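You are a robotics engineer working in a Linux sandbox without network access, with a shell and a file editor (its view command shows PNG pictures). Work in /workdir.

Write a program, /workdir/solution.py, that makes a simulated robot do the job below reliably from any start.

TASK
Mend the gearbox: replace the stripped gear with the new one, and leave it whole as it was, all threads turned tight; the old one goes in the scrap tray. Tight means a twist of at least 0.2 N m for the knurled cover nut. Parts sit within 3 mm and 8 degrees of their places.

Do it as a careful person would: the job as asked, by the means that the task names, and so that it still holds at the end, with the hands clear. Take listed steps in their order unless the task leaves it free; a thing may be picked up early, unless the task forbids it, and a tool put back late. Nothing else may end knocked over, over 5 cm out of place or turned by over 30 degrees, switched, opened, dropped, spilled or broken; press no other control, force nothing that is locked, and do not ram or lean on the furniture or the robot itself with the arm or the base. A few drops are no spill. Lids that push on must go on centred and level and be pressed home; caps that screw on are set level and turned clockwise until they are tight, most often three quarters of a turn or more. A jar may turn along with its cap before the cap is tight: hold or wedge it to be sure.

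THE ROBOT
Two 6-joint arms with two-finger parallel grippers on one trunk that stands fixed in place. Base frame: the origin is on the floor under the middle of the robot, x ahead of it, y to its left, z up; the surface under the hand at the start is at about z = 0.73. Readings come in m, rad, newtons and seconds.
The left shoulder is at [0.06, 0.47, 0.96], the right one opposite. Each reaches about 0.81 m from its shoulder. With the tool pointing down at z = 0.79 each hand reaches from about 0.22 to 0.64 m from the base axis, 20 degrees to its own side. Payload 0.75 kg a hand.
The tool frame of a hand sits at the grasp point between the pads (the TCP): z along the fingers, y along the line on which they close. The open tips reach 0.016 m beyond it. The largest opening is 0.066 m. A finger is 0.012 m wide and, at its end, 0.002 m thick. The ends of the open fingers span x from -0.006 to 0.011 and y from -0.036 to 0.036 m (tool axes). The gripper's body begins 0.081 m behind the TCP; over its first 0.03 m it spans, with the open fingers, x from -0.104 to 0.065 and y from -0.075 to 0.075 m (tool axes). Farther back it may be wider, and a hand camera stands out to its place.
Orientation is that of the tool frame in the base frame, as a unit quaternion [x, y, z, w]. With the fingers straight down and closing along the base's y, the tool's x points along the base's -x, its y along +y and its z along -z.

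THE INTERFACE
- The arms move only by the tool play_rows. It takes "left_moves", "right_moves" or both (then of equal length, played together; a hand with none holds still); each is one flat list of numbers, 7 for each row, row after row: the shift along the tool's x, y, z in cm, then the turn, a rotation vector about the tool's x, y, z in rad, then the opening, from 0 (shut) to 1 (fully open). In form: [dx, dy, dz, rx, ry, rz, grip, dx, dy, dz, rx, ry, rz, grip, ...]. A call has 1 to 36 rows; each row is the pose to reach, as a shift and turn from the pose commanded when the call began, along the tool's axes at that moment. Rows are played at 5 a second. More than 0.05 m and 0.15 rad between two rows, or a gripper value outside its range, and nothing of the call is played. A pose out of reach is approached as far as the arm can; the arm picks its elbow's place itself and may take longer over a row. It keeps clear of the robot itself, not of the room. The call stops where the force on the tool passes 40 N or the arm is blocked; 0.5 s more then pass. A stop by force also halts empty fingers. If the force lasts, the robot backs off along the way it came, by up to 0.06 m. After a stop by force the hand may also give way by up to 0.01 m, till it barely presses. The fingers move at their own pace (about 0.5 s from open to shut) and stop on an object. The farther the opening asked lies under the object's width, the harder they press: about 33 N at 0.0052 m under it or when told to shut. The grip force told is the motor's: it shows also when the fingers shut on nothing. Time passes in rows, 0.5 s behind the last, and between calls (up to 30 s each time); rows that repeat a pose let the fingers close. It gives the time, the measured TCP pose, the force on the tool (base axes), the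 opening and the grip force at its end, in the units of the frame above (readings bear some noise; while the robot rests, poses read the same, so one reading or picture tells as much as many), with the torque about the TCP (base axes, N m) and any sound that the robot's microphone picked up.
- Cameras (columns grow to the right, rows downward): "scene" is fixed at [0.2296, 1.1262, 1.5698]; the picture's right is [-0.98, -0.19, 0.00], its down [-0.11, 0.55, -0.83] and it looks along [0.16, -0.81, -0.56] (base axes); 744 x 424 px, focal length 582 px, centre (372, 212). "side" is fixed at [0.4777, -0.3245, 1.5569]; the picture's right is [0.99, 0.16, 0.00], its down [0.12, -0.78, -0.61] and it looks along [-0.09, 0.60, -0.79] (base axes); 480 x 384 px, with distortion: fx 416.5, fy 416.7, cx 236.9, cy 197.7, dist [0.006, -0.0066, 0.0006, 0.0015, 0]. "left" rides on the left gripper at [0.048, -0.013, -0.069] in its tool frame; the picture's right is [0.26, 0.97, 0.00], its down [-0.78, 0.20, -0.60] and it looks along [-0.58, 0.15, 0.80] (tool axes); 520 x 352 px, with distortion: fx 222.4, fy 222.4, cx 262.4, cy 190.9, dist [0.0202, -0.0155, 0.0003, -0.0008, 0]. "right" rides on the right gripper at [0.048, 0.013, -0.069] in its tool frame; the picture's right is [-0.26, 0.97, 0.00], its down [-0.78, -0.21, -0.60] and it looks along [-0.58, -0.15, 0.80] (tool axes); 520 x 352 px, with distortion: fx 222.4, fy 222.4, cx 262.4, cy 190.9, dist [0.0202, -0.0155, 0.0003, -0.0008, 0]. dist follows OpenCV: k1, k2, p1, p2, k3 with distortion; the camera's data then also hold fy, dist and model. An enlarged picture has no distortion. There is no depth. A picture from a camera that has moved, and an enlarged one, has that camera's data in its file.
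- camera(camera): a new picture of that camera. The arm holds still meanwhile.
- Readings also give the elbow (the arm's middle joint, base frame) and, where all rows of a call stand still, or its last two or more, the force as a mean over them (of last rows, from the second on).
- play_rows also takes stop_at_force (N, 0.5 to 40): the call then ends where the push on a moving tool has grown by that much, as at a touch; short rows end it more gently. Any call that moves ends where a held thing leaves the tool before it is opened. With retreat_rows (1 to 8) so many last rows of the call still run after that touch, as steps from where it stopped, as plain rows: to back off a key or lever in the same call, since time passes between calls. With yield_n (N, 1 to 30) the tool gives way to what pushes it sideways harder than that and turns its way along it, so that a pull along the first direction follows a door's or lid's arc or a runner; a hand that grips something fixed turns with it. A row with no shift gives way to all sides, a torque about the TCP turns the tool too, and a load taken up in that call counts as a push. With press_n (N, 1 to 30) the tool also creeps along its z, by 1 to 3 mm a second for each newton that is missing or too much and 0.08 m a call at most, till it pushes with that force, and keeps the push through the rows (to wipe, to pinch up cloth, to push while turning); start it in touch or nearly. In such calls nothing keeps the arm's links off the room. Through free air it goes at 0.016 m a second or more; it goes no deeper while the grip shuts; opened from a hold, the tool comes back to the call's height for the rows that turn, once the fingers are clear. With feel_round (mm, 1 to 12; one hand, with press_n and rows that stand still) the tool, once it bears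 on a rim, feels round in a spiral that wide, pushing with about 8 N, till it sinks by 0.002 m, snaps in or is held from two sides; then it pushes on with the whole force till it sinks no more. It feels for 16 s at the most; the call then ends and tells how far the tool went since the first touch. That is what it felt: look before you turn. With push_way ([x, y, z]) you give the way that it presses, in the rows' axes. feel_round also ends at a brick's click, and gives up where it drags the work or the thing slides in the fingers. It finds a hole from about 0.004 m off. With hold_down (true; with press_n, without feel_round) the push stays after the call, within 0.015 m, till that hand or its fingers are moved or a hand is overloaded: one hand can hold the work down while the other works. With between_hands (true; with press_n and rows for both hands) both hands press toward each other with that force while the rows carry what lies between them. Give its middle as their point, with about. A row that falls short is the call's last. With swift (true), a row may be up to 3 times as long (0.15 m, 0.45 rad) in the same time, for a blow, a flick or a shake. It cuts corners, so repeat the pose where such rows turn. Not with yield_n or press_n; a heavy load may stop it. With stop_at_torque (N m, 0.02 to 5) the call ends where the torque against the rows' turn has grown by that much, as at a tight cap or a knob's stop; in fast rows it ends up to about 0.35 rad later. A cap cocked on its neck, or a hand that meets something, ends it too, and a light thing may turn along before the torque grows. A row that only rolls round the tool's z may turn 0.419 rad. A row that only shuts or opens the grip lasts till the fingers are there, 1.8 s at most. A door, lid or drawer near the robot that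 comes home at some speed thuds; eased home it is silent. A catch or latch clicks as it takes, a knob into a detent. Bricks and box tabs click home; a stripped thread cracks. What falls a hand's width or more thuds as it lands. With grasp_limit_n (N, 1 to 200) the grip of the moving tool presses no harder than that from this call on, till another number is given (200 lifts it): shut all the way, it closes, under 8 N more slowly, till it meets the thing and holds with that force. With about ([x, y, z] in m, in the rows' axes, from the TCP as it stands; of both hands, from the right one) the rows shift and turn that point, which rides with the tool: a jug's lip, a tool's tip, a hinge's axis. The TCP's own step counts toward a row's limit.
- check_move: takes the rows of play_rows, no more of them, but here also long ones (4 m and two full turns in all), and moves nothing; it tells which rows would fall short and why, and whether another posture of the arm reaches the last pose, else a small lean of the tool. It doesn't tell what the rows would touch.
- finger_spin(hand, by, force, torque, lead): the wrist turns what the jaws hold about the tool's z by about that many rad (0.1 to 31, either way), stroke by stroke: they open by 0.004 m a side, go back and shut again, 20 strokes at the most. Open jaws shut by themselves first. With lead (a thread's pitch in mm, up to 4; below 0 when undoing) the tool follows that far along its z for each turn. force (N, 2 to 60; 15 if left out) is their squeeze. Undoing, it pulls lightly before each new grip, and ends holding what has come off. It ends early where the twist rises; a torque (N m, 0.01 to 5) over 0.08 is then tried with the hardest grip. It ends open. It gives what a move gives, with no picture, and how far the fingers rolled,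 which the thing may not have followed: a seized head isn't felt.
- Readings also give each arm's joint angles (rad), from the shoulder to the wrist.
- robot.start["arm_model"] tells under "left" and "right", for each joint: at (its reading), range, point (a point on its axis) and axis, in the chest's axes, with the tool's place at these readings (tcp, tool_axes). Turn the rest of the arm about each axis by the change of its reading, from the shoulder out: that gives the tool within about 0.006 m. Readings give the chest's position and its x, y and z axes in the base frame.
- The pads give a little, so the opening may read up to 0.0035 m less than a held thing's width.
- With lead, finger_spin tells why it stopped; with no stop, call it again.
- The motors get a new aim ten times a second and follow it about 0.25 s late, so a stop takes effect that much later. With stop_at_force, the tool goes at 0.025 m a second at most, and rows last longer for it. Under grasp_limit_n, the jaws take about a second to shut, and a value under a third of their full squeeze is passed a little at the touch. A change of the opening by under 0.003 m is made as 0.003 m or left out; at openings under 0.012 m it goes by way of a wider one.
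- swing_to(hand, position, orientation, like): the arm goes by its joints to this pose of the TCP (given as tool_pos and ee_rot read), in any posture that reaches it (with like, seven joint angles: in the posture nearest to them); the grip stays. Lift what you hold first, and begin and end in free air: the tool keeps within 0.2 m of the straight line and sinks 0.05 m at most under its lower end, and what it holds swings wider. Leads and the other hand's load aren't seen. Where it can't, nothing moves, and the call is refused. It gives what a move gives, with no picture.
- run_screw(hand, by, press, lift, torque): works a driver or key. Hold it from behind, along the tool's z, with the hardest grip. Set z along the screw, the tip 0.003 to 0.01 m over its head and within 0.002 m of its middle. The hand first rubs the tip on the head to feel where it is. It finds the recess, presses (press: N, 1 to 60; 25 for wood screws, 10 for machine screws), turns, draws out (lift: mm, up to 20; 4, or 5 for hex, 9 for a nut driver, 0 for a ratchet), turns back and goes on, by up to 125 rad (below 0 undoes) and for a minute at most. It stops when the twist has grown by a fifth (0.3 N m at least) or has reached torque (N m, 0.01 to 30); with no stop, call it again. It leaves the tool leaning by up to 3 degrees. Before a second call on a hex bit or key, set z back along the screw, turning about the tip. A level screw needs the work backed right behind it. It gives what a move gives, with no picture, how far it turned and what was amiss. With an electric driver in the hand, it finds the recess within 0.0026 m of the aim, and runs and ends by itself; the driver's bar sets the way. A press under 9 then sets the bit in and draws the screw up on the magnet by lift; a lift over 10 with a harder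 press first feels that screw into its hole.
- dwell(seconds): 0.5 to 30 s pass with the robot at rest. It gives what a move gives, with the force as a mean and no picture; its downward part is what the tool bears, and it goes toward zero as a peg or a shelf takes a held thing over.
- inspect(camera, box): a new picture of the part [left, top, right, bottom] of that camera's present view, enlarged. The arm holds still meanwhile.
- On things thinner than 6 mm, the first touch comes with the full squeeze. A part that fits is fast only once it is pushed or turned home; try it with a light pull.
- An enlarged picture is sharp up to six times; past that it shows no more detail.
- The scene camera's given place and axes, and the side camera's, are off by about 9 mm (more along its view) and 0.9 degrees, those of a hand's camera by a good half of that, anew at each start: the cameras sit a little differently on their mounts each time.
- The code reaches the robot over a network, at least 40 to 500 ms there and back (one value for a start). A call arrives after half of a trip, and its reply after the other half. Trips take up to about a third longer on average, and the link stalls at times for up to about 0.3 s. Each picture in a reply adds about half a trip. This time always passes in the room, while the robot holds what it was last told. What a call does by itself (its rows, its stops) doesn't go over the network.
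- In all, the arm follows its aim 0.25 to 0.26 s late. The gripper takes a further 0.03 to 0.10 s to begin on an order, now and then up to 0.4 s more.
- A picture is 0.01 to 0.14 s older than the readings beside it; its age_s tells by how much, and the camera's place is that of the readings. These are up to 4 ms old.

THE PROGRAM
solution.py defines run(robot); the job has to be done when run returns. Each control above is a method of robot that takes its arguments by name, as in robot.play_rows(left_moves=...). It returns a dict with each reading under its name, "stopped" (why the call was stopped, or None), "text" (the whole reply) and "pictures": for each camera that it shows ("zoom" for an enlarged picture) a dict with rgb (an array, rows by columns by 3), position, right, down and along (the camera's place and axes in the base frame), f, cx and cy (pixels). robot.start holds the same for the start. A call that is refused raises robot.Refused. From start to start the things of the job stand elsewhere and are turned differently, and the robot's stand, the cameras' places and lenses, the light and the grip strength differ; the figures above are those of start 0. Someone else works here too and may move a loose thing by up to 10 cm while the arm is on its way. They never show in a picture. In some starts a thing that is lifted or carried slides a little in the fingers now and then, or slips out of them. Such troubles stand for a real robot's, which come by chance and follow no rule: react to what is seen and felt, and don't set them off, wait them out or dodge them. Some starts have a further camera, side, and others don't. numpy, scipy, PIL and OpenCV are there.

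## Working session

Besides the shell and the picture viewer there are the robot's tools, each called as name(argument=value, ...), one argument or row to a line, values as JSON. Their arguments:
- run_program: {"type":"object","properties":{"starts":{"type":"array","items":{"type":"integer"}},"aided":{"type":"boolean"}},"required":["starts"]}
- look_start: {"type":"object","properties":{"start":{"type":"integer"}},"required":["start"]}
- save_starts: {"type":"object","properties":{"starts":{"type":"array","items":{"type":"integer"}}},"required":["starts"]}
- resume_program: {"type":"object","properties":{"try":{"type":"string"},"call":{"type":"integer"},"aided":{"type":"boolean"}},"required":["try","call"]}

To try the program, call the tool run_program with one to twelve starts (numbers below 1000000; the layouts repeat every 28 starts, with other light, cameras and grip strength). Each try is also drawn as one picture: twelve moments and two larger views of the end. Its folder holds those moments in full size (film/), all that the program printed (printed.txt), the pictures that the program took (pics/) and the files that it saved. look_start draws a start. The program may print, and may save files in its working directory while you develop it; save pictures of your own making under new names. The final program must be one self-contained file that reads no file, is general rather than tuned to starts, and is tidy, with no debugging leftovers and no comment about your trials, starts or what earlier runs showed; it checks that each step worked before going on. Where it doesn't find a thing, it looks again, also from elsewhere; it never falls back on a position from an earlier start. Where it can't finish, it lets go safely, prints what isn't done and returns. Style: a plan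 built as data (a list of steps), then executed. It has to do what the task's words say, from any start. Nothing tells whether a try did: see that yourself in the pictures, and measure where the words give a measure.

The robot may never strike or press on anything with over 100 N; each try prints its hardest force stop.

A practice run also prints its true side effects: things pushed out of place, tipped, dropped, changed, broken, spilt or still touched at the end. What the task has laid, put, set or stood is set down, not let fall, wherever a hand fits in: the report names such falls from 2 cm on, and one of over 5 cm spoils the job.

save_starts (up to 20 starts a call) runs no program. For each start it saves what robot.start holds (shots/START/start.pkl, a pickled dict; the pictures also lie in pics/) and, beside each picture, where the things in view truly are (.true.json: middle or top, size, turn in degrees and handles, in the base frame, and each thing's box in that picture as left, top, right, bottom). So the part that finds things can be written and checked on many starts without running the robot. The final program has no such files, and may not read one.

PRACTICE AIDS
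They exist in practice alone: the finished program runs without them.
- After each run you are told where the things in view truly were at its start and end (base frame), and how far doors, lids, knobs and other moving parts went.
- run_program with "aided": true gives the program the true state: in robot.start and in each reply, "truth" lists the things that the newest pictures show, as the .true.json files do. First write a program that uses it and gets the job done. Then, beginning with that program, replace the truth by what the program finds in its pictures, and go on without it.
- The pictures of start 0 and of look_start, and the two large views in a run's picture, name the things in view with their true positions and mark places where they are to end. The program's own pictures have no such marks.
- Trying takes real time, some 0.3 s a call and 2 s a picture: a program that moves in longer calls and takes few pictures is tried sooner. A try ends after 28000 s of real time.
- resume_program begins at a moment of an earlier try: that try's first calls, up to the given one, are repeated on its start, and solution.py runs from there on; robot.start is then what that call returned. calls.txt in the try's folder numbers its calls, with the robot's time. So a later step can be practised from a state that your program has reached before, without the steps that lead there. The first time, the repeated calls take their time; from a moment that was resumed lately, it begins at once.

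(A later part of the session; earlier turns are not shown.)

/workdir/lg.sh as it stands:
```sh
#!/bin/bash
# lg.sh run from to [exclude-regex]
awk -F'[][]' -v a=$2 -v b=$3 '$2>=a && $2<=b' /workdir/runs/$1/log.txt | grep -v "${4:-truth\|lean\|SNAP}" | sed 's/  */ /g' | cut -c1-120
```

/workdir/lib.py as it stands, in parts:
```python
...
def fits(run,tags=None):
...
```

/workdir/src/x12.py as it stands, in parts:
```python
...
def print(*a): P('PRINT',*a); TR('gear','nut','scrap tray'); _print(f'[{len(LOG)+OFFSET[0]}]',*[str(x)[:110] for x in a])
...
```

run_program(
  starts=[143,144,145,146,147,148,149,150,151,152,153,154],
  aided=true,
)

```text
start 143: the program ran to its end; ended at 1112 s after 702 calls; force stops 0; side effects: none; picture: runs/031_start143/film.png
truly, at the start (base frame, m): gearbox housing middle [0.436, 0.083, 0.783], turned -89.0 degrees; gear cover middle [0.436, 0.083, 0.81], turned -89.0 degrees; motor pinion middle [0.435, 0.119, 0.792], turned -89.0 degrees; new gear middle [0.518, -0.037, 0.755], turned 143.0 degrees; output gear middle [0.437, 0.048, 0.792], turned -89.0 degrees; knurled cover nut middle [0.436, 0.083, 0.821], turned -89.0 degrees; stripped gear middle [0.436, 0.083, 0.792], turned -89.0 degrees; scrap top [0.59, -0.142, 0.746], turned 148.0 degrees; grey project board middle [0.45, 0.026, 0.736], turned -41.0 degrees; scrap tray middle [0.59, -0.142, 0.753], turned 148.0 degrees
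truly, at the end (base frame, m): gearbox housing middle [0.435, 0.083, 0.783], turned -90.0 degrees; gear cover middle [0.296, 0.048, 0.746], turned -72.0 degrees; motor pinion middle [0.434, 0.119, 0.792], turned -76.0 degrees; new gear middle [0.496, 0.065, 0.756], turned 38.0 degrees; output gear middle [0.297, 0.261, 0.755], turned -124.0 degrees; knurled cover nut middle [0.304, 0.175, 0.749], turned -162.0 degrees; stripped gear middle [0.594, -0.14, 0.759], turned -83.0 degrees; scrap top [0.591, -0.142, 0.746], turned 148.0 degrees; boxed gyro board middle [0.152, 0.484, 0.738], turned -51.0 degrees; servo horn pack middle [0.141, 0.382, 0.738], turned 33.0 degrees
[269] Trouble: the right hand stopped: stopped in row 19 (right hand): the held thing left the tool; the commanded p
[271] Trouble: the right hand cannot reach [0.445 0.089 0.921]
[345] Trouble: not found: new gear
[420] Trouble: not found: new gear
[490] Trouble: not found: new gear
[559] Trouble: not found: new gear
[630] Trouble: not found: new gear
[700] Trouble: not found: new gear
[700] Gave up (not found: new gear). Not done: fit the new gear; fit the output gear; fit the cover; fit the nut; tu

start 144: the program ran to its end; ended at 1073 s after 608 calls; force stops 0; side effects: none; picture: runs/031_start144/film.png
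truly, at the start (base frame, m): gearbox housing middle [0.372, 0.192, 0.783], turned -63.0 degrees; gear cover middle [0.372, 0.192, 0.81], turned -63.0 degrees; motor pinion middle [0.356, 0.224, 0.792], turned -63.0 degrees; new gear middle [0.417, 0.034, 0.755], turned 45.0 degrees; output gear middle [0.389, 0.16, 0.792], turned -63.0 degrees; knurled cover nut middle [0.372, 0.192, 0.821], turned -63.0 degrees; stripped gear middle [0.372, 0.192, 0.792], turned -63.0 degrees; scrap top [0.375, -0.112, 0.746], turned -91.0 degrees; scrap tray middle [0.375, -0.112, 0.753], turned -91.0 degrees; grey project board middle [0.367, 0.138, 0.736], turned -91.0 degrees; servo horn pack middle [0.42, 0.57, 0.738], turned -12.0 degrees; boxed gyro board middle [0.5, 0.635, 0.738], turned -96.0 degrees; gearbox leaflet middle [0.689, -0.021, 0.863], turned -89.0 degrees; brown mailer right inner wall middle [0.347, 0.666, 0.731], turned to 0.0 degrees (shut 90.0, open 0.0); brown mailer right wall top middle [0.347, 0.7, 0.731], turned to 0.0 degrees (shut 90.0, open 0.0); brown mailer right outer wall middle [0.347, 0.735, 0.731], turned to -0.0 degrees (shut 90.0, open 0.0)
truly, at the end (base frame, m): gearbox housing middle [0.373, 0.192, 0.783], turned -62.0 degrees; gear cover middle [0.373, 0.192, 0.81], turned -62.0 degrees; motor pinion middle [0.356, 0.224, 0.792], turned -62.0 degrees; new gear middle [0.373, 0.192, 0.792], turned 58.0 degrees; output gear middle [0.39, 0.161, 0.792], turned -64.0 degrees; knurled cover nut middle [0.373, 0.192, 0.821], turned -22.0 degrees; stripped gear middle [0.372, -0.106, 0.759], turned -142.0 degrees; scrap top [0.375, -0.112, 0.746], turned -91.0 degrees; servo horn pack middle [0.42, 0.57, 0.738], turned -12.0 degrees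; brown mailer right inner wall middle [0.347, 0.666, 0.731], turned to 0.0 degrees (shut 90.0, open 0.0); grey project board middle [0.368, 0.137, 0.736], turned -91.0 degrees; brown mailer right wall top middle [0.347, 0.7, 0.731], turned to 0.0 degrees (shut 90.0, open 0.0); red plug middle [0.534, -0.61, 0.735], turned 90.0 degrees; boxed gyro board middle [0.5, 0.635, 0.738], turned -96.0 degrees; scrap tray middle [0.375, -0.112, 0.753], turned -91.0 degrees
truly, parts that move: brown mailer right inner wall turns from 90 (shut) to 0 (open) degrees: 0 at the start, 0 to 0 on the way, 0 at the end; brown mailer right wall top turns from 90 (shut) to 0 (open) degrees: 0 at the start, 0 to 0 on the way, 0 at the end; brown mailer right outer wall turns from 90 (shut) to 0 (open) degrees: -0 at the start, -0 to -0 on the way, -0 at the end; brown mailer right back ear turns from 90 (shut) to 0 (open) degrees: 0 at the start, 0 to 0 on the way, 0 at the end; brown mailer right lid wing turns from 90 (shut) to 0 (open) degrees: 0 at the start, 0 to 0 on the way, 0 at the end; brown mailer right front ear turns from 90 (shut) to 0 (open) degrees: -0 at the start, -0 to -0 on the way, -0 at the end
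[608] The gearbox is mended.

start 145: the program ran to its end; ended at 1374 s after 628 calls; force stops 0; side effects: none; picture: runs/031_start145/film.png
truly, at the start (base frame, m): gearbox housing middle [0.308, 0.145, 0.783], turned -97.0 degrees; gear cover middle [0.308, 0.145, 0.81], turned -97.0 degrees; motor pinion middle [0.313, 0.181, 0.792], turned -97.0 degrees; new gear middle [0.282, -0.131, 0.755], turned 7.0 degrees; output gear middle [0.304, 0.11, 0.792], turned -97.0 degrees; knurled cover nut middle [0.308, 0.145, 0.821], turned -97.0 degrees; stripped gear middle [0.308, 0.145, 0.792], turned -97.0 degrees; scrap top [0.404, -0.036, 0.746], turned -65.0 degrees; scrap tray middle [0.404, -0.036, 0.753], turned -65.0 degrees; grey project board middle [0.336, 0.092, 0.736], turned -88.0 degrees; gearbox leaflet middle [0.633, 0.236, 0.863], turned -89.0 degrees; servo horn pack middle [0.37, 0.62, 0.738], turned -12.0 degrees
truly, at the end (base frame, m): gearbox housing middle [0.309, 0.144, 0.783], turned -97.0 degrees; gear cover middle [0.309, 0.144, 0.81], turned -97.0 degrees; motor pinion middle [0.314, 0.18, 0.792], turned -96.0 degrees; new gear middle [0.31, 0.144, 0.792], turned -22.0 degrees; output gear middle [0.305, 0.108, 0.792], turned -105.0 degrees; knurled cover nut middle [0.309, 0.144, 0.821], turned -80.0 degrees; stripped gear middle [0.405, -0.037, 0.759], turned -144.0 degrees; scrap top [0.405, -0.037, 0.746], turned -66.0 degrees; servo horn pack middle [0.37, 0.62, 0.738], turned -12.0 degrees; red plug middle [0.484, -0.56, 0.735], turned 90.0 degrees; yellow plug middle [0.476, -0.616, 0.735], turned 90.0 degrees; brown mailer right inner wall middle [0.297, 0.716, 0.731], turned to 0.0 degrees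 (shut 90.0, open 0.0); boxed gyro board middle [0.45, 0.685, 0.738], turned -96.0 degrees; blue plug middle [0.468, -0.672, 0.735], turned 90.0 degrees
truly, parts that move: brown mailer right inner wall turns from 90 (shut) to 0 (open) degrees: 0 at the start, 0 to 0 on the way, 0 at the end; brown mailer right wall top turns from 90 (shut) to 0 (open) degrees: 0 at the start, 0 to 0 on the way, 0 at the end
[628] The gearbox is mended.

start 146: the program ran to its end; ended at 1072 s after 605 calls; force stops 0; side effects: none; picture: runs/031_start146/film.png
truly, at the start (base frame, m): gearbox housing middle [0.425, 0.092, 0.783], turned -70.0 degrees; gear cover middle [0.425, 0.092, 0.81], turned -70.0 degrees; motor pinion middle [0.413, 0.125, 0.792], turned -70.0 degrees; new gear middle [0.332, -0.033, 0.755], turned -89.0 degrees; output gear middle [0.438, 0.058, 0.792], turned -70.0 degrees; knurled cover nut middle [0.425, 0.092, 0.821], turned -70.0 degrees; stripped gear middle [0.425, 0.092, 0.792], turned -70.0 degrees; scrap top [0.388, -0.137, 0.746], turned -89.0 degrees; scrap tray middle [0.388, -0.137, 0.753], turned -89.0 degrees; grey project board middle [0.376, 0.113, 0.736], turned -89.0 degrees
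truly, at the end (base frame, m): gearbox housing middle [0.426, 0.091, 0.783], turned -70.0 degrees; gear cover middle [0.426, 0.091, 0.81], turned -70.0 degrees; motor pinion middle [0.414, 0.125, 0.792], turned -70.0 degrees; new gear middle [0.426, 0.092, 0.792], turned -175.0 degrees; output gear middle [0.439, 0.057, 0.792], turned -91.0 degrees; knurled cover nut middle [0.426, 0.091, 0.821], turned 165.0 degrees; stripped gear middle [0.391, -0.137, 0.759], turned -52.0 degrees; scrap top [0.388, -0.137, 0.746], turned -90.0 degrees; servo horn pack middle [0.42, 0.62, 0.738], turned -12.0 degrees; red plug middle [0.534, -0.56, 0.735], turned 90.0 degrees; scrap tray middle [0.388, -0.137, 0.753], turned -90.0 degrees; brown mailer right inner wall middle [0.347, 0.716, 0.731], turned to 0.0 degrees (shut 90.0, open 0.0); yellow plug middle [0.526, -0.616, 0.735], turned 90.0 degrees; grey project board middle [0.376, 0.112, 0.736], turned -90.0 degrees
truly, parts that move: brown mailer right inner wall turns from 90 (shut) to 0 (open) degrees: 0 at the start, 0 to 0 on the way, 0 at the end; brown mailer right wall top turns from 90 (shut) to 0 (open) degrees: 0 at the start, 0 to 0 on the way, 0 at the end
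[605] The gearbox is mended.

start 147: the program ran to its end; ended at 1240 s after 622 calls; force stops 0; side effects: none; picture: runs/031_start147/film.png
truly, at the start (base frame, m): gearbox housing middle [0.411, 0.13, 0.783], turned -114.0 degrees; gear cover middle [0.411, 0.13, 0.81], turned -114.0 degrees; motor pinion middle [0.426, 0.163, 0.792], turned -114.0 degrees; new gear middle [0.487, -0.018, 0.755], turned -66.0 degrees; output gear middle [0.396, 0.097, 0.792], turned -114.0 degrees; knurled cover nut middle [0.411, 0.13, 0.821], turned -114.0 degrees; stripped gear middle [0.411, 0.13, 0.792], turned -114.0 degrees; scrap top [0.475, -0.131, 0.746], turned -93.0 degrees; grey project board middle [0.478, 0.119, 0.736], turned -93.0 degrees; scrap tray middle [0.475, -0.131, 0.753], turned -93.0 degrees
truly, at the end (base frame, m): gearbox housing middle [0.412, 0.129, 0.783], turned -114.0 degrees; gear cover middle [0.412, 0.129, 0.81], turned -114.0 degrees; motor pinion middle [0.427, 0.162, 0.792], turned -114.0 degrees; new gear middle [0.412, 0.129, 0.792], turned -40.0 degrees; output gear middle [0.397, 0.096, 0.792], turned -91.0 degrees; knurled cover nut middle [0.412, 0.129, 0.821], turned -122.0 degrees; stripped gear middle [0.475, -0.133, 0.759], turned -115.0 degrees; scrap top [0.475, -0.131, 0.746], turned -93.0 degrees; servo horn pack middle [0.52, 0.62, 0.738], turned -12.0 degrees
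truly, parts that move: brown mailer right inner wall turns from 90 (shut) to 0 (open) degrees: 0 at the start, 0 to 0 on the way, 0 at the end; brown mailer right wall top turns from 90 (shut) to 0 (open) degrees: 0 at the start, 0 to 0 on the way, 0 at the end; brown mailer right outer wall turns from 90 (shut) to 0 (open) degrees: -0 at the start, -0 to -0 on the way, -0 at the end; brown mailer right front ear turns from 90 (shut) to 0 (open) degrees: -0 at the start, -0 to -0 on the way, -0 at the end
[622] The gearbox is mended.

start 148: the program ran to its end; ended at 1175 s after 599 calls; force stops 0; side effects: none; picture: runs/031_start148/film.png
truly, at the start (base frame, m): gearbox housing middle [0.334, 0.003, 0.783], turned -84.0 degrees; gear cover middle [0.334, 0.003, 0.81], turned -84.0 degrees; motor pinion middle [0.33, 0.039, 0.792], turned -84.0 degrees; new gear middle [0.421, -0.123, 0.755], turned -111.0 degrees; output gear middle [0.337, -0.033, 0.792], turned -84.0 degrees; knurled cover nut middle [0.334, 0.003, 0.821], turned -84.0 degrees; stripped gear middle [0.334, 0.003, 0.792], turned -84.0 degrees; scrap top [0.388, -0.254, 0.746], turned -92.0 degrees; scrap tray middle [0.388, -0.254, 0.753], turned -92.0 degrees; grey project board middle [0.388, -0.004, 0.736], turned -92.0 degrees; servo horn pack middle [0.42, 0.47, 0.738], turned -12.0 degrees; gearbox leaflet middle [0.74, -0.006, 0.863], turned -86.0 degrees
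truly, at the end (base frame, m): gearbox housing middle [0.335, 0.002, 0.783], turned -84.0 degrees; gear cover middle [0.335, 0.002, 0.81], turned -84.0 degrees; motor pinion middle [0.331, 0.038, 0.792], turned -82.0 degrees; new gear middle [0.335, 0.002, 0.792], turned -147.0 degrees; output gear middle [0.338, -0.034, 0.792], turned -68.0 degrees; knurled cover nut middle [0.335, 0.002, 0.821], turned -21.0 degrees; stripped gear middle [0.389, -0.255, 0.759], turned -54.0 degrees; scrap top [0.389, -0.254, 0.746], turned -92.0 degrees; servo horn pack middle [0.42, 0.47, 0.738], turned -12.0 degrees; brown mailer right inner wall middle [0.347, 0.566, 0.731], turned to 0.0 degrees (shut 90.0, open 0.0); scrap tray middle [0.389, -0.254, 0.753], turned -92.0 degrees; brown mailer right wall top middle [0.347, 0.6, 0.731], turned to 0.0 degrees (shut 90.0, open 0.0); brown mailer right front ear middle [0.26, 0.645, 0.731], turned to -0.0 degrees (shut 90.0, open 0.0); brown mailer right outer wall middle [0.347, 0.635, 0.731], turned to -0.0 degrees (shut 90.0, open 0.0); boxed gyro board middle [0.5, 0.535, 0.738], turned -96.0 degrees; brown mailer right back ear middle [0.434, 0.645, 0.731], turned to 0.0 degrees (shut 90.0, open 0.0)
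truly, parts that move: brown mailer right inner wall turns from 90 (shut) to 0 (open) degrees: 0 at the start, 0 to 0 on the way, 0 at the end; brown mailer right wall top turns from 90 (shut) to 0 (open) degrees: 0 at the start, 0 to 0 on the way, 0 at the end; brown mailer right outer wall turns from 90 (shut) to 0 (open) degrees: -0 at the start, -0 to -0 on the way, -0 at the end; brown mailer right front ear turns from 90 (shut) to 0 (open) degrees: -0 at the start, -0 to -0 on the way, -0 at the end; brown mailer right back ear turns from 90 (shut) to 0 (open) degrees: 0 at the start, 0 to 0 on the way, 0 at the end
[291] Trouble: the output gear is not where it was
[599] The gearbox is mended.

start 149: the program ran to its end; ended at 1094 s after 588 calls; force stops 0; side effects: none; picture: runs/031_start149/film.png
truly, at the start (base frame, m): gearbox housing middle [0.382, 0.112, 0.783], turned -44.0 degrees; gear cover middle [0.382, 0.112, 0.81], turned -44.0 degrees; motor pinion middle [0.356, 0.136, 0.792], turned -44.0 degrees; new gear middle [0.365, -0.044, 0.755], turned 47.0 degrees; output gear middle [0.408, 0.087, 0.792], turned -44.0 degrees; knurled cover nut middle [0.382, 0.112, 0.821], turned -44.0 degrees; stripped gear middle [0.382, 0.112, 0.792], turned -44.0 degrees; scrap top [0.431, -0.168, 0.746], turned -90.0 degrees; scrap tray middle [0.431, -0.168, 0.753], turned -90.0 degrees; grey project board middle [0.423, 0.082, 0.736], turned -90.0 degrees; servo horn pack middle [0.47, 0.57, 0.738], turned -12.0 degrees
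truly, at the end (base frame, m): gearbox housing middle [0.379, 0.111, 0.783], turned -46.0 degrees; gear cover middle [0.379, 0.111, 0.81], turned -45.0 degrees; motor pinion middle [0.354, 0.137, 0.792], turned -46.0 degrees; new gear middle [0.379, 0.111, 0.792], turned -60.0 degrees; output gear middle [0.405, 0.085, 0.792], turned -68.0 degrees; knurled cover nut middle [0.379, 0.111, 0.821], turned -130.0 degrees; stripped gear middle [0.433, -0.166, 0.759], turned 7.0 degrees; scrap top [0.431, -0.168, 0.746], turned -90.0 degrees; servo horn pack middle [0.47, 0.57, 0.738], turned -12.0 degrees; brown mailer right inner wall middle [0.397, 0.666, 0.731], turned to 0.0 degrees (shut 90.0, open 0.0); scrap tray middle [0.431, -0.168, 0.753], turned -90.0 degrees; brown mailer right wall top middle [0.397, 0.7, 0.731], turned to 0.0 degrees (shut 90.0, open 0.0)
truly, parts that move: brown mailer right inner wall turns from 90 (shut) to 0 (open) degrees: 0 at the start, 0 to 0 on the way, 0 at the end; brown mailer right wall top turns from 90 (shut) to 0 (open) degrees: 0 at the start, 0 to 0 on the way, 0 at the end; brown mailer right outer wall turns from 90 (shut) to 0 (open) degrees: -0 at the start, -0 to -0 on the way, -0 at the end; brown mailer right back ear turns from 90 (shut) to 0 (open) degrees: 0 at the start, 0 to 0 on the way, 0 at the end
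[588] The gearbox is mended.

start 150: the program ran to its end; ended at 1075 s after 601 calls; force stops 0; side effects: none; picture: runs/031_start150/film.png
truly, at the start (base frame, m): gearbox housing middle [0.41, 0.145, 0.783], turned -133.0 degrees; gear cover middle [0.41, 0.145, 0.81], turned -133.0 degrees; motor pinion middle [0.435, 0.171, 0.792], turned -133.0 degrees; new gear middle [0.312, -0.027, 0.755], turned 74.0 degrees; output gear middle [0.386, 0.118, 0.792], turned -133.0 degrees; knurled cover nut middle [0.41, 0.145, 0.821], turned -133.0 degrees; stripped gear middle [0.41, 0.145, 0.792], turned -133.0 degrees; scrap top [0.321, -0.122, 0.746], turned -93.0 degrees; scrap tray middle [0.321, -0.122, 0.753], turned -93.0 degrees; grey project board middle [0.345, 0.092, 0.736], turned -93.0 degrees; gearbox leaflet middle [0.684, 0.161, 0.863], turned -99.0 degrees; servo horn pack middle [0.37, 0.62, 0.738], turned -12.0 degrees
truly, at the end (base frame, m): gearbox housing middle [0.412, 0.144, 0.783], turned -133.0 degrees; gear cover middle [0.412, 0.144, 0.81], turned -133.0 degrees; motor pinion middle [0.436, 0.17, 0.792], turned -131.0 degrees; new gear middle [0.412, 0.144, 0.792], turned 60.0 degrees; output gear middle [0.387, 0.117, 0.792], turned -154.0 degrees; knurled cover nut middle [0.412, 0.144, 0.821], turned -142.0 degrees; stripped gear middle [0.324, -0.119, 0.759], turned -54.0 degrees; scrap top [0.322, -0.122, 0.746], turned -93.0 degrees; servo horn pack middle [0.37, 0.62, 0.738], turned -12.0 degrees; red plug middle [0.484, -0.56, 0.735], turned 90.0 degrees; yellow plug middle [0.476, -0.616, 0.735], turned 90.0 degrees; scrap tray middle [0.322, -0.122, 0.753], turned -93.0 degrees; brown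 mailer right inner wall middle [0.297, 0.716, 0.731], turned to 0.0 degrees (shut 90.0, open 0.0); boxed gyro board middle [0.45, 0.685, 0.738], turned -96.0 degrees
truly, parts that move: brown mailer right inner wall turns from 90 (shut) to 0 (open) degrees: 0 at the start, 0 to 0 on the way, 0 at the end; brown mailer right wall top turns from 90 (shut) to 0 (open) degrees: 0 at the start, 0 to 0 on the way, 0 at the end
[601] The gearbox is mended.

start 151: the program ran to its end; ended at 1038 s after 621 calls; force stops 0; side effects: none; picture: runs/031_start151/film.png
truly, at the start (base frame, m): gearbox housing middle [0.353, 0.141, 0.783], turned -133.0 degrees; gear cover middle [0.353, 0.141, 0.81], turned -133.0 degrees; motor pinion middle [0.377, 0.168, 0.792], turned -133.0 degrees; new gear middle [0.35, 0.013, 0.755], turned -140.0 degrees; output gear middle [0.329, 0.115, 0.792], turned -133.0 degrees; knurled cover nut middle [0.353, 0.141, 0.821], turned -133.0 degrees; stripped gear middle [0.353, 0.141, 0.792], turned -133.0 degrees; scrap top [0.332, -0.15, 0.746], turned -89.0 degrees; scrap tray middle [0.332, -0.15, 0.753], turned -89.0 degrees; grey project board middle [0.317, 0.1, 0.736], turned -89.0 degrees; gearbox leaflet middle [0.639, 0.129, 0.863], turned -93.0 degrees
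truly, at the end (base frame, m): gearbox housing middle [0.354, 0.14, 0.783], turned -133.0 degrees; gear cover middle [0.354, 0.14, 0.81], turned -133.0 degrees; motor pinion middle [0.379, 0.166, 0.792], turned -134.0 degrees; new gear middle [0.354, 0.14, 0.792], turned 153.0 degrees; output gear middle [0.33, 0.114, 0.792], turned -125.0 degrees; knurled cover nut middle [0.354, 0.14, 0.821], turned -165.0 degrees; stripped gear middle [0.328, -0.145, 0.759], turned 158.0 degrees; scrap top [0.332, -0.15, 0.746], turned -89.0 degrees; servo horn pack middle [0.37, 0.57, 0.738], turned -12.0 degrees; brown mailer right inner wall middle [0.297, 0.666, 0.731], turned to 0.0 degrees (shut 90.0, open 0.0); scrap tray middle [0.332, -0.15, 0.753], turned -89.0 degrees; boxed gyro board middle [0.45, 0.635, 0.738], turned -96.0 degrees; red plug middle [0.484, -0.61, 0.735], turned 90.0 degrees; brown mailer right wall top middle [0.297, 0.7, 0.731], turned to 0.0 degrees (shut 90.0, open 0.0); brown mailer right outer wall middle [0.297, 0.735, 0.731], turned to -0.0 degrees (shut 90.0, open 0.0)
truly, parts that move: brown mailer right inner wall turns from 90 (shut) to 0 (open) degrees: 0 at the start, 0 to 0 on the way, 0 at the end; brown mailer right wall top turns from 90 (shut) to 0 (open) degrees: 0 at the start, 0 to 0 on the way, 0 at the end; brown mailer right outer wall turns from 90 (shut) to 0 (open) degrees: -0 at the start, -0 to -0 on the way, -0 at the end; brown mailer right back ear turns from 90 (shut) to 0 (open) degrees: 0 at the start, 0 to 0 on the way, 0 at the end; brown mailer right front ear turns from 90 (shut) to 0 (open) degrees: -0 at the start, -0 to -0 on the way, -0 at the end
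[621] The gearbox is mended.

start 152: the program ran to its end; ended at 1021 s after 569 calls; force stops 0; side effects: none; picture: runs/031_start152/film.png
truly, at the start (base frame, m): gearbox housing middle [0.329, 0.242, 0.783], turned -86.0 degrees; gear cover middle [0.329, 0.242, 0.81], turned -86.0 degrees; motor pinion middle [0.327, 0.278, 0.792], turned -86.0 degrees; new gear middle [0.322, 0.055, 0.755], turned -55.0 degrees; output gear middle [0.332, 0.206, 0.792], turned -86.0 degrees; knurled cover nut middle [0.329, 0.242, 0.821], turned -86.0 degrees; stripped gear middle [0.329, 0.242, 0.792], turned -86.0 degrees; scrap top [0.355, -0.079, 0.746], turned -90.0 degrees; scrap tray middle [0.355, -0.079, 0.753], turned -90.0 degrees; grey project board middle [0.343, 0.171, 0.736], turned -90.0 degrees; servo horn pack middle [0.37, 0.62, 0.738], turned -12.0 degrees; gearbox leaflet middle [0.641, 0.075, 0.863], turned -93.0 degrees; boxed gyro board middle [0.45, 0.685, 0.738], turned -96.0 degrees; brown mailer right inner wall middle [0.297, 0.716, 0.731], turned to 0.0 degrees (shut 90.0, open 0.0)
truly, at the end (base frame, m): gearbox housing middle [0.33, 0.241, 0.783], turned -86.0 degrees; gear cover middle [0.33, 0.241, 0.81], turned -86.0 degrees; motor pinion middle [0.328, 0.277, 0.792], turned -62.0 degrees; new gear middle [0.33, 0.241, 0.792], turned -55.0 degrees; output gear middle [0.333, 0.205, 0.792], turned -71.0 degrees; knurled cover nut middle [0.33, 0.241, 0.821], turned -81.0 degrees; stripped gear middle [0.352, -0.082, 0.759], turned 32.0 degrees; scrap top [0.355, -0.08, 0.746], turned -90.0 degrees; servo horn pack middle [0.37, 0.62, 0.738], turned -12.0 degrees; red plug middle [0.484, -0.56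, 0.735], turned 90.0 degrees; grey project board middle [0.344, 0.17, 0.736], turned -90.0 degrees; yellow plug middle [0.476, -0.616, 0.735], turned 90.0 degrees; brown mailer right inner wall middle [0.297, 0.716, 0.731], turned to 0.0 degrees (shut 90.0, open 0.0); boxed gyro board middle [0.45, 0.685, 0.738], turned -96.0 degrees
truly, parts that move: brown mailer right inner wall turns from 90 (shut) to 0 (open) degrees: 0 at the start, 0 to 0 on the way, 0 at the end; brown mailer right wall top turns from 90 (shut) to 0 (open) degrees: 0 at the start, 0 to 0 on the way, 0 at the end; brown mailer right outer wall turns from 90 (shut) to 0 (open) degrees: -0 at the start, -0 to -0 on the way, -0 at the end; brown mailer right back ear turns from 90 (shut) to 0 (open) degrees: 0 at the start, 0 to 0 on the way, 0 at the end; brown mailer right lid wing turns from 90 (shut) to 0 (open) degrees: 0 at the start, 0 to 0 on the way, 0 at the end; brown mailer right front ear turns from 90 (shut) to 0 (open) degrees: -0 at the start, -0 to -0 on the way, -0 at the end
[569] The gearbox is mended.

start 153: the program ran to its end; ended at 1389 s after 709 calls; force stops 0; side effects: none; picture: runs/031_start153/film.png
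truly, at the start (base frame, m): gearbox housing middle [0.477, 0.078, 0.783], turned -135.0 degrees; gear cover middle [0.477, 0.078, 0.81], turned -135.0 degrees; motor pinion middle [0.502, 0.104, 0.792], turned -135.0 degrees; new gear middle [0.49, -0.046, 0.755], turned 99.0 degrees; output gear middle [0.452, 0.052, 0.792], turned -135.0 degrees; knurled cover nut middle [0.477, 0.078, 0.821], turned -135.0 degrees; stripped gear middle [0.477, 0.078, 0.792], turned -135.0 degrees; scrap top [0.46, -0.164, 0.746], turned -89.0 degrees; grey project board middle [0.446, 0.086, 0.736], turned -89.0 degrees; scrap tray middle [0.46, -0.164, 0.753], turned -89.0 degrees; gearbox leaflet middle [0.729, 0.035, 0.863], turned -89.0 degrees
truly, at the end (base frame, m): gearbox housing middle [0.478, 0.077, 0.783], turned -135.0 degrees; gear cover middle [0.478, 0.077, 0.81], turned -135.0 degrees; motor pinion middle [0.504, 0.102, 0.792], turned -139.0 degrees; new gear middle [0.478, 0.077, 0.792], turned 138.0 degrees; output gear middle [0.452, 0.051, 0.792], turned -151.0 degrees; knurled cover nut middle [0.478, 0.077, 0.821], turned 145.0 degrees; stripped gear middle [0.458, -0.163, 0.759], turned 67.0 degrees; scrap top [0.46, -0.164, 0.746], turned -89.0 degrees; servo horn pack middle [0.47, 0.57, 0.738], turned -12.0 degrees; brown mailer right inner wall middle [0.397, 0.666, 0.731], turned to 0.0 degrees (shut 90.0, open 0.0); scrap tray middle [0.46, -0.164, 0.753], turned -89.0 degrees; brown mailer right wall top middle [0.397, 0.7, 0.731], turned to 0.0 degrees (shut 90.0, open 0.0)
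truly, parts that move: brown mailer right inner wall turns from 90 (shut) to 0 (open) degrees: 0 at the start, 0 to 0 on the way, 0 at the end; brown mailer right wall top turns from 90 (shut) to 0 (open) degrees: 0 at the start, 0 to 0 on the way, 0 at the end; brown mailer right outer wall turns from 90 (shut) to 0 (open) degrees: -0 at the start, -0 to -0 on the way, -0 at the end; brown mailer right back ear turns from 90 (shut) to 0 (open) degrees: 0 at the start, 0 to 0 on the way, 0 at the end
[200] Trouble: the left hand stopped: stopped in row 6 (left hand): the held thing left the tool; the commanded pose
[285] Trouble: the left hand stopped: stopped in row 6 (left hand): the held thing left the tool; the commanded pose
[709] The gearbox is mended.

start 154: the program ran to its end; ended at 1043 s after 591 calls; force stops 0; side effects: none; picture: runs/031_start154/film.png
truly, at the start (base frame, m): gearbox housing middle [0.34, 0.108, 0.783], turned -65.0 degrees; gear cover middle [0.34, 0.108, 0.81], turned -65.0 degrees; motor pinion middle [0.325, 0.141, 0.792], turned -65.0 degrees; new gear middle [0.456, 0.108, 0.755], turned 137.0 degrees; output gear middle [0.355, 0.076, 0.792], turned -65.0 degrees; knurled cover nut middle [0.34, 0.108, 0.821], turned -65.0 degrees; stripped gear middle [0.34, 0.108, 0.792], turned -65.0 degrees; scrap top [0.364, -0.131, 0.746], turned -101.0 degrees; scrap tray middle [0.364, -0.131, 0.753], turned -101.0 degrees; grey project board middle [0.401, 0.11, 0.736], turned -90.0 degrees; servo horn pack middle [0.42, 0.57, 0.738], turned -12.0 degrees; boxed gyro board middle [0.5, 0.635, 0.738], turned -96.0 degrees; brown mailer right inner wall middle [0.347, 0.666, 0.731], turned to 0.0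 degrees (shut 90.0, open 0.0); gearbox leaflet middle [0.754, 0.006, 0.863], turned -105.0 degrees; brown mailer right wall top middle [0.347, 0.7, 0.731], turned to 0.0 degrees (shut 90.0, open 0.0)
truly, at the end (base frame, m): gearbox housing middle [0.34, 0.108, 0.783], turned -66.0 degrees; gear cover middle [0.34, 0.108, 0.81], turned -66.0 degrees; motor pinion middle [0.325, 0.141, 0.792], turned -60.0 degrees; new gear middle [0.34, 0.108, 0.792], turned -40.0 degrees; output gear middle [0.354, 0.075, 0.792], turned -79.0 degrees; knurled cover nut middle [0.34, 0.108, 0.821], turned 2.0 degrees; stripped gear middle [0.365, -0.129, 0.759], turned -94.0 degrees; scrap top [0.365, -0.132, 0.746], turned -101.0 degrees; servo horn pack middle [0.42, 0.57, 0.738], turned -12.0 degrees; brown mailer right inner wall middle [0.347, 0.666, 0.731], turned to 0.0 degrees (shut 90.0, open 0.0); brown mailer right wall top middle [0.347, 0.7, 0.731], turned to 0.0 degrees (shut 90.0, open 0.0); scrap tray middle [0.365, -0.132, 0.753], turned -101.0 degrees; boxed gyro board middle [0.5, 0.635, 0.738], turned -96.0 degrees; red plug middle [0.534, -0.61, 0.735], turned 90.0 degrees
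truly, parts that move: brown mailer right inner wall turns from 90 (shut) to 0 (open) degrees: 0 at the start, 0 to 0 on the way, 0 at the end; brown mailer right wall top turns from 90 (shut) to 0 (open) degrees: 0 at the start, 0 to 0 on the way, 0 at the end; brown mailer right outer wall turns from 90 (shut) to 0 (open) degrees: -0 at the start, -0 to -0 on the way, -0 at the end; brown mailer right back ear turns from 90 (shut) to 0 (open) degrees: 0 at the start, 0 to 0 on the way, 0 at the end; brown mailer right lid wing turns from 90 (shut) to 0 (open) degrees: 0 at the start, 0 to 0 on the way, 0 at the end
[591] The gearbox is mended.
```

```bash
cd /workdir && for d in runs/031_start*; do echo "${d##*_} $(grep 'felt' $d/log.txt | tail -1 | awk '{print $(NF-2),$(NF-1),$NF}')"; grep AUDIT $d/log.txt | sed 's/.*AUDIT//'; done; ./lg.sh 031_start143 262 275 "lean\|SNAP"
```

```text
start143 
start144 0.28 0.33 0.33]
 undo 0:-13 0:-10 0:-24 -1:-22 -4:-33 -6:-28 -9:-27 -11:-22 -14:-19 -17:-21 -19:-17 -22:-19 -25:-17 -27:-12
 redo -25:3 -23:3 -20:16 -18:7 -16:16 -13:11 -11:26 -8:31 -6:32 -3:17 -2:36 0:37 2:40
start145 0.26 0.33 0.34]
 undo -1:-28 -3:-35 -6:-26 -8:-31 -11:-25 -14:-24 -17:-21 -19:-19 -22:-7 -25:-21 -28:-6 -30:-16 -33:-6 -36:-6
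 redo -34:14 -32:9 -30:13 -27:9 -25:12 -23:8 -21:16 -19:15 -17:22 -15:25 -13:26 -11:26 -9:27 -7:31 -5:32 -3:35 -1:36 0:39 2:43
start146 0.32 0.36 0.34]
 undo 0:-32 -3:-23 -5:-23 -8:-14 -11:-21 -13:-19 -16:-22 -19:-15 -21:-10 -25:-6 -27:-11 -30:-11 -32:-14 -35:-6
 redo -32:3 -30:3 -28:4 -26:10 -23:9 -21:15 -18:16 -16:17 -13:14 -12:22 -11:17 -11:15 -11:19 -9:17 -7:25 -5:28 -3:34 -1:31 1:39 3:40
start147 0.3 0.3 ]
 undo 0:-30 -2:-22 -5:-25 -8:-23 -11:-18 -13:-18 -16:-19 -19:-10 -21:-11 -24:-14 -27:-10 -30:-15 -33:-13 -36:-10
 redo -34:9 -31:2 -29:13 -26:12 -24:7 -21:18 -19:17 -17:18 -14:23 -12:24 -9:25 -7:29 -6:31 -4:31 -2:34 0:38 2:40
start148 0.33 0.29 0.39]
 undo -1:-32 -3:-29 -6:-26 -9:-24 -11:-21 -14:-20 -17:-15 -20:-15 -22:-11 -25:-17 -28:-13 -30:-9 -33:-13 -36:-6
 redo -34:2 -31:9 -29:8 -26:8 -24:14 -21:12 -19:11 -17:16 -14:17 -12:19 -11:16 -9:35 -6:30 -4:38 -2:37 0:38 0:47 2:47
start149 0.28 0.34 0.28]
 undo -1:-27 -3:-23 -6:-19 -9:-17 -12:-14 -14:-10 -17:-15 -20:-16 -22:-11 -25:-13 -28:-11 -30:-12 -33:-8 -36:-13
 redo -33:1 -31:6 -29:12 -26:3 -24:13 -21:19 -19:13 -16:11 -14:20 -11:15 -10:30 -7:19 -5:35 -3:28 -1:39 1:42 2:48
start150 0.29 0.34 0.36]
 undo 0:-4 0:-6 0:-28 0:-30 -3:-29 -5:-26 -8:-27 -11:-29 -13:-26 -16:-19 -19:-16 -21:-20 -24:-17 -27:-7
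 redo -25:7 -23:7 -21:20 -18:14 -16:25 -13:20 -11:25 -9:25 -7:35 -6:34 -3:37 -2:42 0:42 2:44
start151 0.32 0.29 0.32]
 undo -1:-23 -3:-20 -6:-18 -9:-18 -11:-18 -14:-11 -17:-14 -19:-10 -22:-12 -25:-10 -27:-10 -30:-10 -33:-9 -35:-9
 redo -33:0 -31:7 -28:3 -26:11 -24:10 -21:13 -21:12 -19:14 -17:16 -15:19 -13:17 -11:24 -9:25 -7:20 -5:24 -3:23 -1:25 0:30 2:32
start152 0.22 0.42 0.34]
 undo 0:-6 0:-7 0:-16 -1:-26 -2:-27 -5:-24 -8:-19 -11:-16 -13:-15 -16:-11 -18:-16 -21:-12 -24:-13 -26:-12
 redo -25:7 -22:10 -20:12 -17:9 -15:12 -13:15 -10:20 -9:21 -6:22 -5:23 -3:28 -1:44 1:35 2:40
start153 0.22 0.37 0.32]
 undo -1:-25 -4:-25 -6:-21 -9:-15 -12:-17 -14:-12 -17:-9 -20:-13 -22:-5 -25:-7 -28:-10 -30:-7 -33:-8 -36:-2
 redo -34:8 -32:6 -29:13 -27:9 -24:5 -22:10 -20:10 -17:10 -15:14 -12:17 -10:18 -8:25 -5:28 -3:24 -2:31 1:31 2:33
start154 0.27 0.27 0.37]
 undo 0:-5 0:-10 0:-16 0:-22 -1:-23 -3:-28 -6:-30 -8:-22 -11:-23 -14:-23 -17:-17 -19:-18 -22:-8 -25:-16
 redo -23:8 -21:11 -18:11 -16:13 -13:15 -11:16 -8:22 -6:27 -4:26 -3:40 0:34 1:39 2:46
[262] settled [-0.2 0. 0.2]
[263] settled [-0. -0.4 0.1]
[264] closed 12.6 at [15.4 0.8 35.4] tiltxy [-28. -0.2]
[265] carry z 10.0 err [-0.6 -0.5 -1.4] tilt 0.3 gap 12.6
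[266] carry z 20.0 err [-0.4 -0.1 1.1] tilt 0.1 gap 12.6
[267] fit new gear q=0.78 [519.7 -36.6 763.5] yaw -13.3 tilt 0.5
[267] grip [15.1 -0.3 35.1] tiltxy [-28. 0.3]
[267] STOP seat [433.7 85.3 779. ] yaw -58.2 tilt 0.0
[269] !! {'stopped': 'stopped in row 19 (right hand): the held thing left the tool; the commanded pose is now the measur
[269] PRINT Trouble: the right hand stopped: stopped in row 19 (right hand): the held thing left the tool; the commanded
[269] truth gearbox housing [0.435, 0.083, 0.783] -90.0 0 [0.742, 0.824]
[269] truth gear cover [0.296, 0.048, 0.746] -72.0 0 [0.742, 0.75]
[269] truth new gear [0.496, 0.066, 0.756] 37.0 136 [0.723, 0.788]
[269] truth output gear [0.297, 0.261, 0.755] -124.0 0 [0.742, 0.768]
[269] truth knurled cover nut [0.304, 0.175, 0.749] -162.0 0 [0.742, 0.757]
[269] truth stripped gear [0.594, -0.14, 0.759] -83.0 0 [0.746, 0.772]
[269] truth scrap tray [0.591, -0.142, 0.753] 148.0 0 [0.742, 0.764]
[269] truth gearbox leaflet [0.749, 0.211, 0.863] -46.0 0 [0.73, 0.995]
[271] PRINT Trouble: the right hand cannot reach [0.445 0.089 0.921]
[271] truth gearbox housing [0.435, 0.083, 0.783] -90.0 0 [0.742, 0.824]
[271] truth gear cover [0.296, 0.048, 0.746] -72.0 0 [0.742, 0.75]
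[271] truth new gear [0.496, 0.065, 0.756] 38.0 136 [0.723, 0.788]
[271] truth output gear [0.297, 0.261, 0.755] -124.0 0 [0.742, 0.768]
[271] truth knurled cover nut [0.304, 0.175, 0.749] -162.0 0 [0.742, 0.757]
[271] truth stripped gear [0.594, -0.14, 0.759] -83.0 0 [0.746, 0.772]
[271] truth scrap tray [0.591, -0.142, 0.753] 148.0 0 [0.742, 0.764]
[271] truth gearbox leaflet [0.749, 0.211, 0.863] -46.0 0 [0.73, 0.995]
[274] fit housing q=0.81 [433.4 79.4 742.1] yaw -89.6 tilt 0.3
[275] fit new gear q=0.10 [438. 83.8 778.3] yaw -55.3 tilt 0.5
```

```bash
cd /workdir && grep -h DROP runs/028*/log.txt | sed 's/.*DROP //; s/  */ /g' | sort | awk '{printf "%s | ", $0; if(NR%2==0) print ""}'; echo; ls runs/028_start112/ | grep -v "^fit_" | tr '\n' ' '; ls runs/028_start11*/fit_*near* | wc -l; cat lib.py | head -40
```

```text
cover [ 11. -46. 98.] [ 8. -68. 10.] 161 | cover [ 20. -24. 99.] [ 3. -92. 4.] 180 | 
cover [-14. 22. 100.] [-16. 69. 4.] 180 | cover [-38. -28. 100.] [-35. -75. 15.] 42 | 
cover [-60. 35. 100.] [-65. 75. 4.] 180 | new gear [ -8. -17. 99.] [-30. -50. 14.] 135 | 
new gear [ 11. -16. 98.] [ 35. -50. 15.] 133 | new gear [ 29. 35. 100.] [28. 92. 14.] 136 | 
new gear [ 46. -6. 102.] [ 43. -33. 49.] 2 | new gear [-34. 18. 99.] [-32. 21. 63.] 50 | 
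new gear [45. 28. 99.] [71. 99. 14.] 136 | new gear [74. 9. 98.] [132. 9. 14.] 136 | 
new gear [76. 47. 98.] [83. 92. 14.] 136 | nut [-10. 7. 100.] [-25. 69. 7.] 180 | 
nut [-23. -7. 99.] [ -4. -20. 43.] 180 | nut [-24. -45. 99.] [-102. -103. 13.] 90 | 
nut [-72. -5. 102.] [-74. -5. 71.] 0 | nut [-76. 12. 99.] [-121. 10. 7.] 180 | 
output gear [ -5. -22. 99.] [ -5. -85. 13.] 180 | output gear [ 16. -3. 101.] [ 30. -93. 13.] 0 | 
output gear [ 2. 6. 100.] [24. 50. 22.] 129 | output gear [ 33. -29. 99.] [ 34. -30. 49.] 0 | 
output gear [ 72. -30. 100.] [ 69. -110. 13.] 180 | output gear [-41. -29. 100.] [-128. -94. 13.] 0 | 
output gear [-48. -37. 99.] [ 8. -72. 13.] 180 | output gear [-52. -54. 100.] [-53. -53. 22.] 52 | 

calls.txt film film.png log.pkl log.txt pics printed.txt snap_0.pkl snap_1.pkl snap_2.pkl snap_3.pkl snap_4.pkl snap_5.pkl snap_6.pkl snap_7.pkl snap_8.pkl snap_9.pkl snap_cover.pkl snap_new.pkl snap_nut.pkl snap_output.pkl solution.py 82
import pickle,time,sys,os,glob
src=''.join(open('/workdir/src/'+f).read() for f in ('a_geometry.py','b_shape.py','c_parts.py','d_view.py','e_arm.py','y_dbg.py'))
exec(src)
from mont import montage
def load(run): return pickle.load(open(f'/workdir/runs/{run}/log.pkl','rb'))
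def fits(run,tags=None):
    d=load(run); out=[]
    for i,(n,kw,o,x) in enumerate(d['log']):
        for f in x.get('fits',[]):
            if tags is None or f['tag'] in tags.split(','):
                p=dict(list(o['pictures'].values())[0]); p['rgb']=cv2.imdecode(p['rgb'],1)
                v=View(p,f['eye']); v.blocked=cv2.imdecode(f['blocked'],0)
                out.append(dict(f,view=v,n=i+1+d['offset'],truth={t['name']:t for t in o.get('truth') or []}))
    return out
def joint(make,par,F,Ts,its=4):
    """fit dimensions, poses free"""
    par=dict(par); names=list(par)
    for it in range(its):
        S=make(**par); A=[];b=[]; qs=[]
        Ss=[make(**{**par,k:par[k]+0.02}) for k in names]
        for i,f in enumerate(F):
            v=f['view']; Ts[i],q=v.refine(S,Ts[i],(.005,.003,.02,.1)); qs.append(q)
            pts,pix,nrm,g,w=v.shown(S,Ts[i]); off,cl=v.seek(pix,nrm,4 if it<2 else 2)
            eye=apply(inv(Ts[i]),v.eye[:3,3]); all0=apply(Ts[i],S.samples(eye)[:,:3])
            from scipy.spatial import cKDTree
            k=cKDTree(all0).query(pts)[1]
            D=[]
            for S2 in Ss:
                a2=apply(Ts[i],S2.samples(eye)[:,:3])
                d=(a2[k]-pts) if len(a2)==len(all0) else a2[cKDTree(a2).query(pts)[1]]*0
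                D.append((d*g).sum(1)/0.02)
            D=np.array(D).T; J=np.c_[g,np.cross(pts-pts.mean(0),g)]
            ww=np.sqrt(w*cl/(1+(off/(2 if it<2 else 1))**2))[:,None]
            J,D,o=J*ww,D*ww,off*ww[:,0]
            Q=np.linalg.qr(J)[0]; A.append(D-Q@(Q.T@D)); b.append(o-Q@(Q.T@o))
        A=np.vstack(A); b=np.concatenate(b); Hs=A.T@A+np.eye(len(names))*1
        x=np.linalg.solve(Hs,A.T@b)
        for k,d in zip(names,x): par[k]+=d
        print(np.round(qs,2),{k:round(float(v),2) for k,v in par.items()},np.round(np.sqrt(np.diag(np.linalg.inv(Hs))),2))
    return par
```

```bash
cd /workdir && ls runs/028_start11*/fit_*near* | head -0; cat > t38.py <<'E'
from lib import *
ims=[]
for run in sorted(glob.glob('runs/028_start*')):
    F=fits(run[5:],'tumble new gear')
    for f in F[:2]:
        t=f['truth'].get('new gear'); print(run[-3:],f['n'],t and {k:t[k] for k in t if k not in('box','name')})
        ims.append(f['view'].rgb[:,:,::-1])
ims=ims[:12]
while len(ims)%3: ims.append(0*ims[0])
cv2.imwrite('v/a.png',np.vstack([np.hstack(ims[i:i+3]) for i in range(0,len(ims),3)]))
E
python3 t38.py | cut -c1-250 | head -4
```

```text
112 251 {'centre': [0.432, 0.128, 0.756], 'size': [0.051, 0.051, 0.026], 'yaw': -50.0, 'tilt': 136, 'foot_top_z': [0.723, 0.788]}
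112 255 {'centre': [0.432, 0.128, 0.756], 'size': [0.051, 0.051, 0.026], 'yaw': -50.0, 'tilt': 136, 'foot_top_z': [0.723, 0.788]}
113 270 {'centre': [0.362, 0.155, 0.805], 'size': [0.051, 0.051, 0.026], 'yaw': -60.0, 'tilt': 50, 'foot_top_z': [0.774, 0.837]}
113 274 {'centre': [0.362, 0.155, 0.805], 'size': [0.051, 0.051, 0.026], 'yaw': -60.0, 'tilt': 50, 'foot_top_z': [0.774, 0.837]}
```

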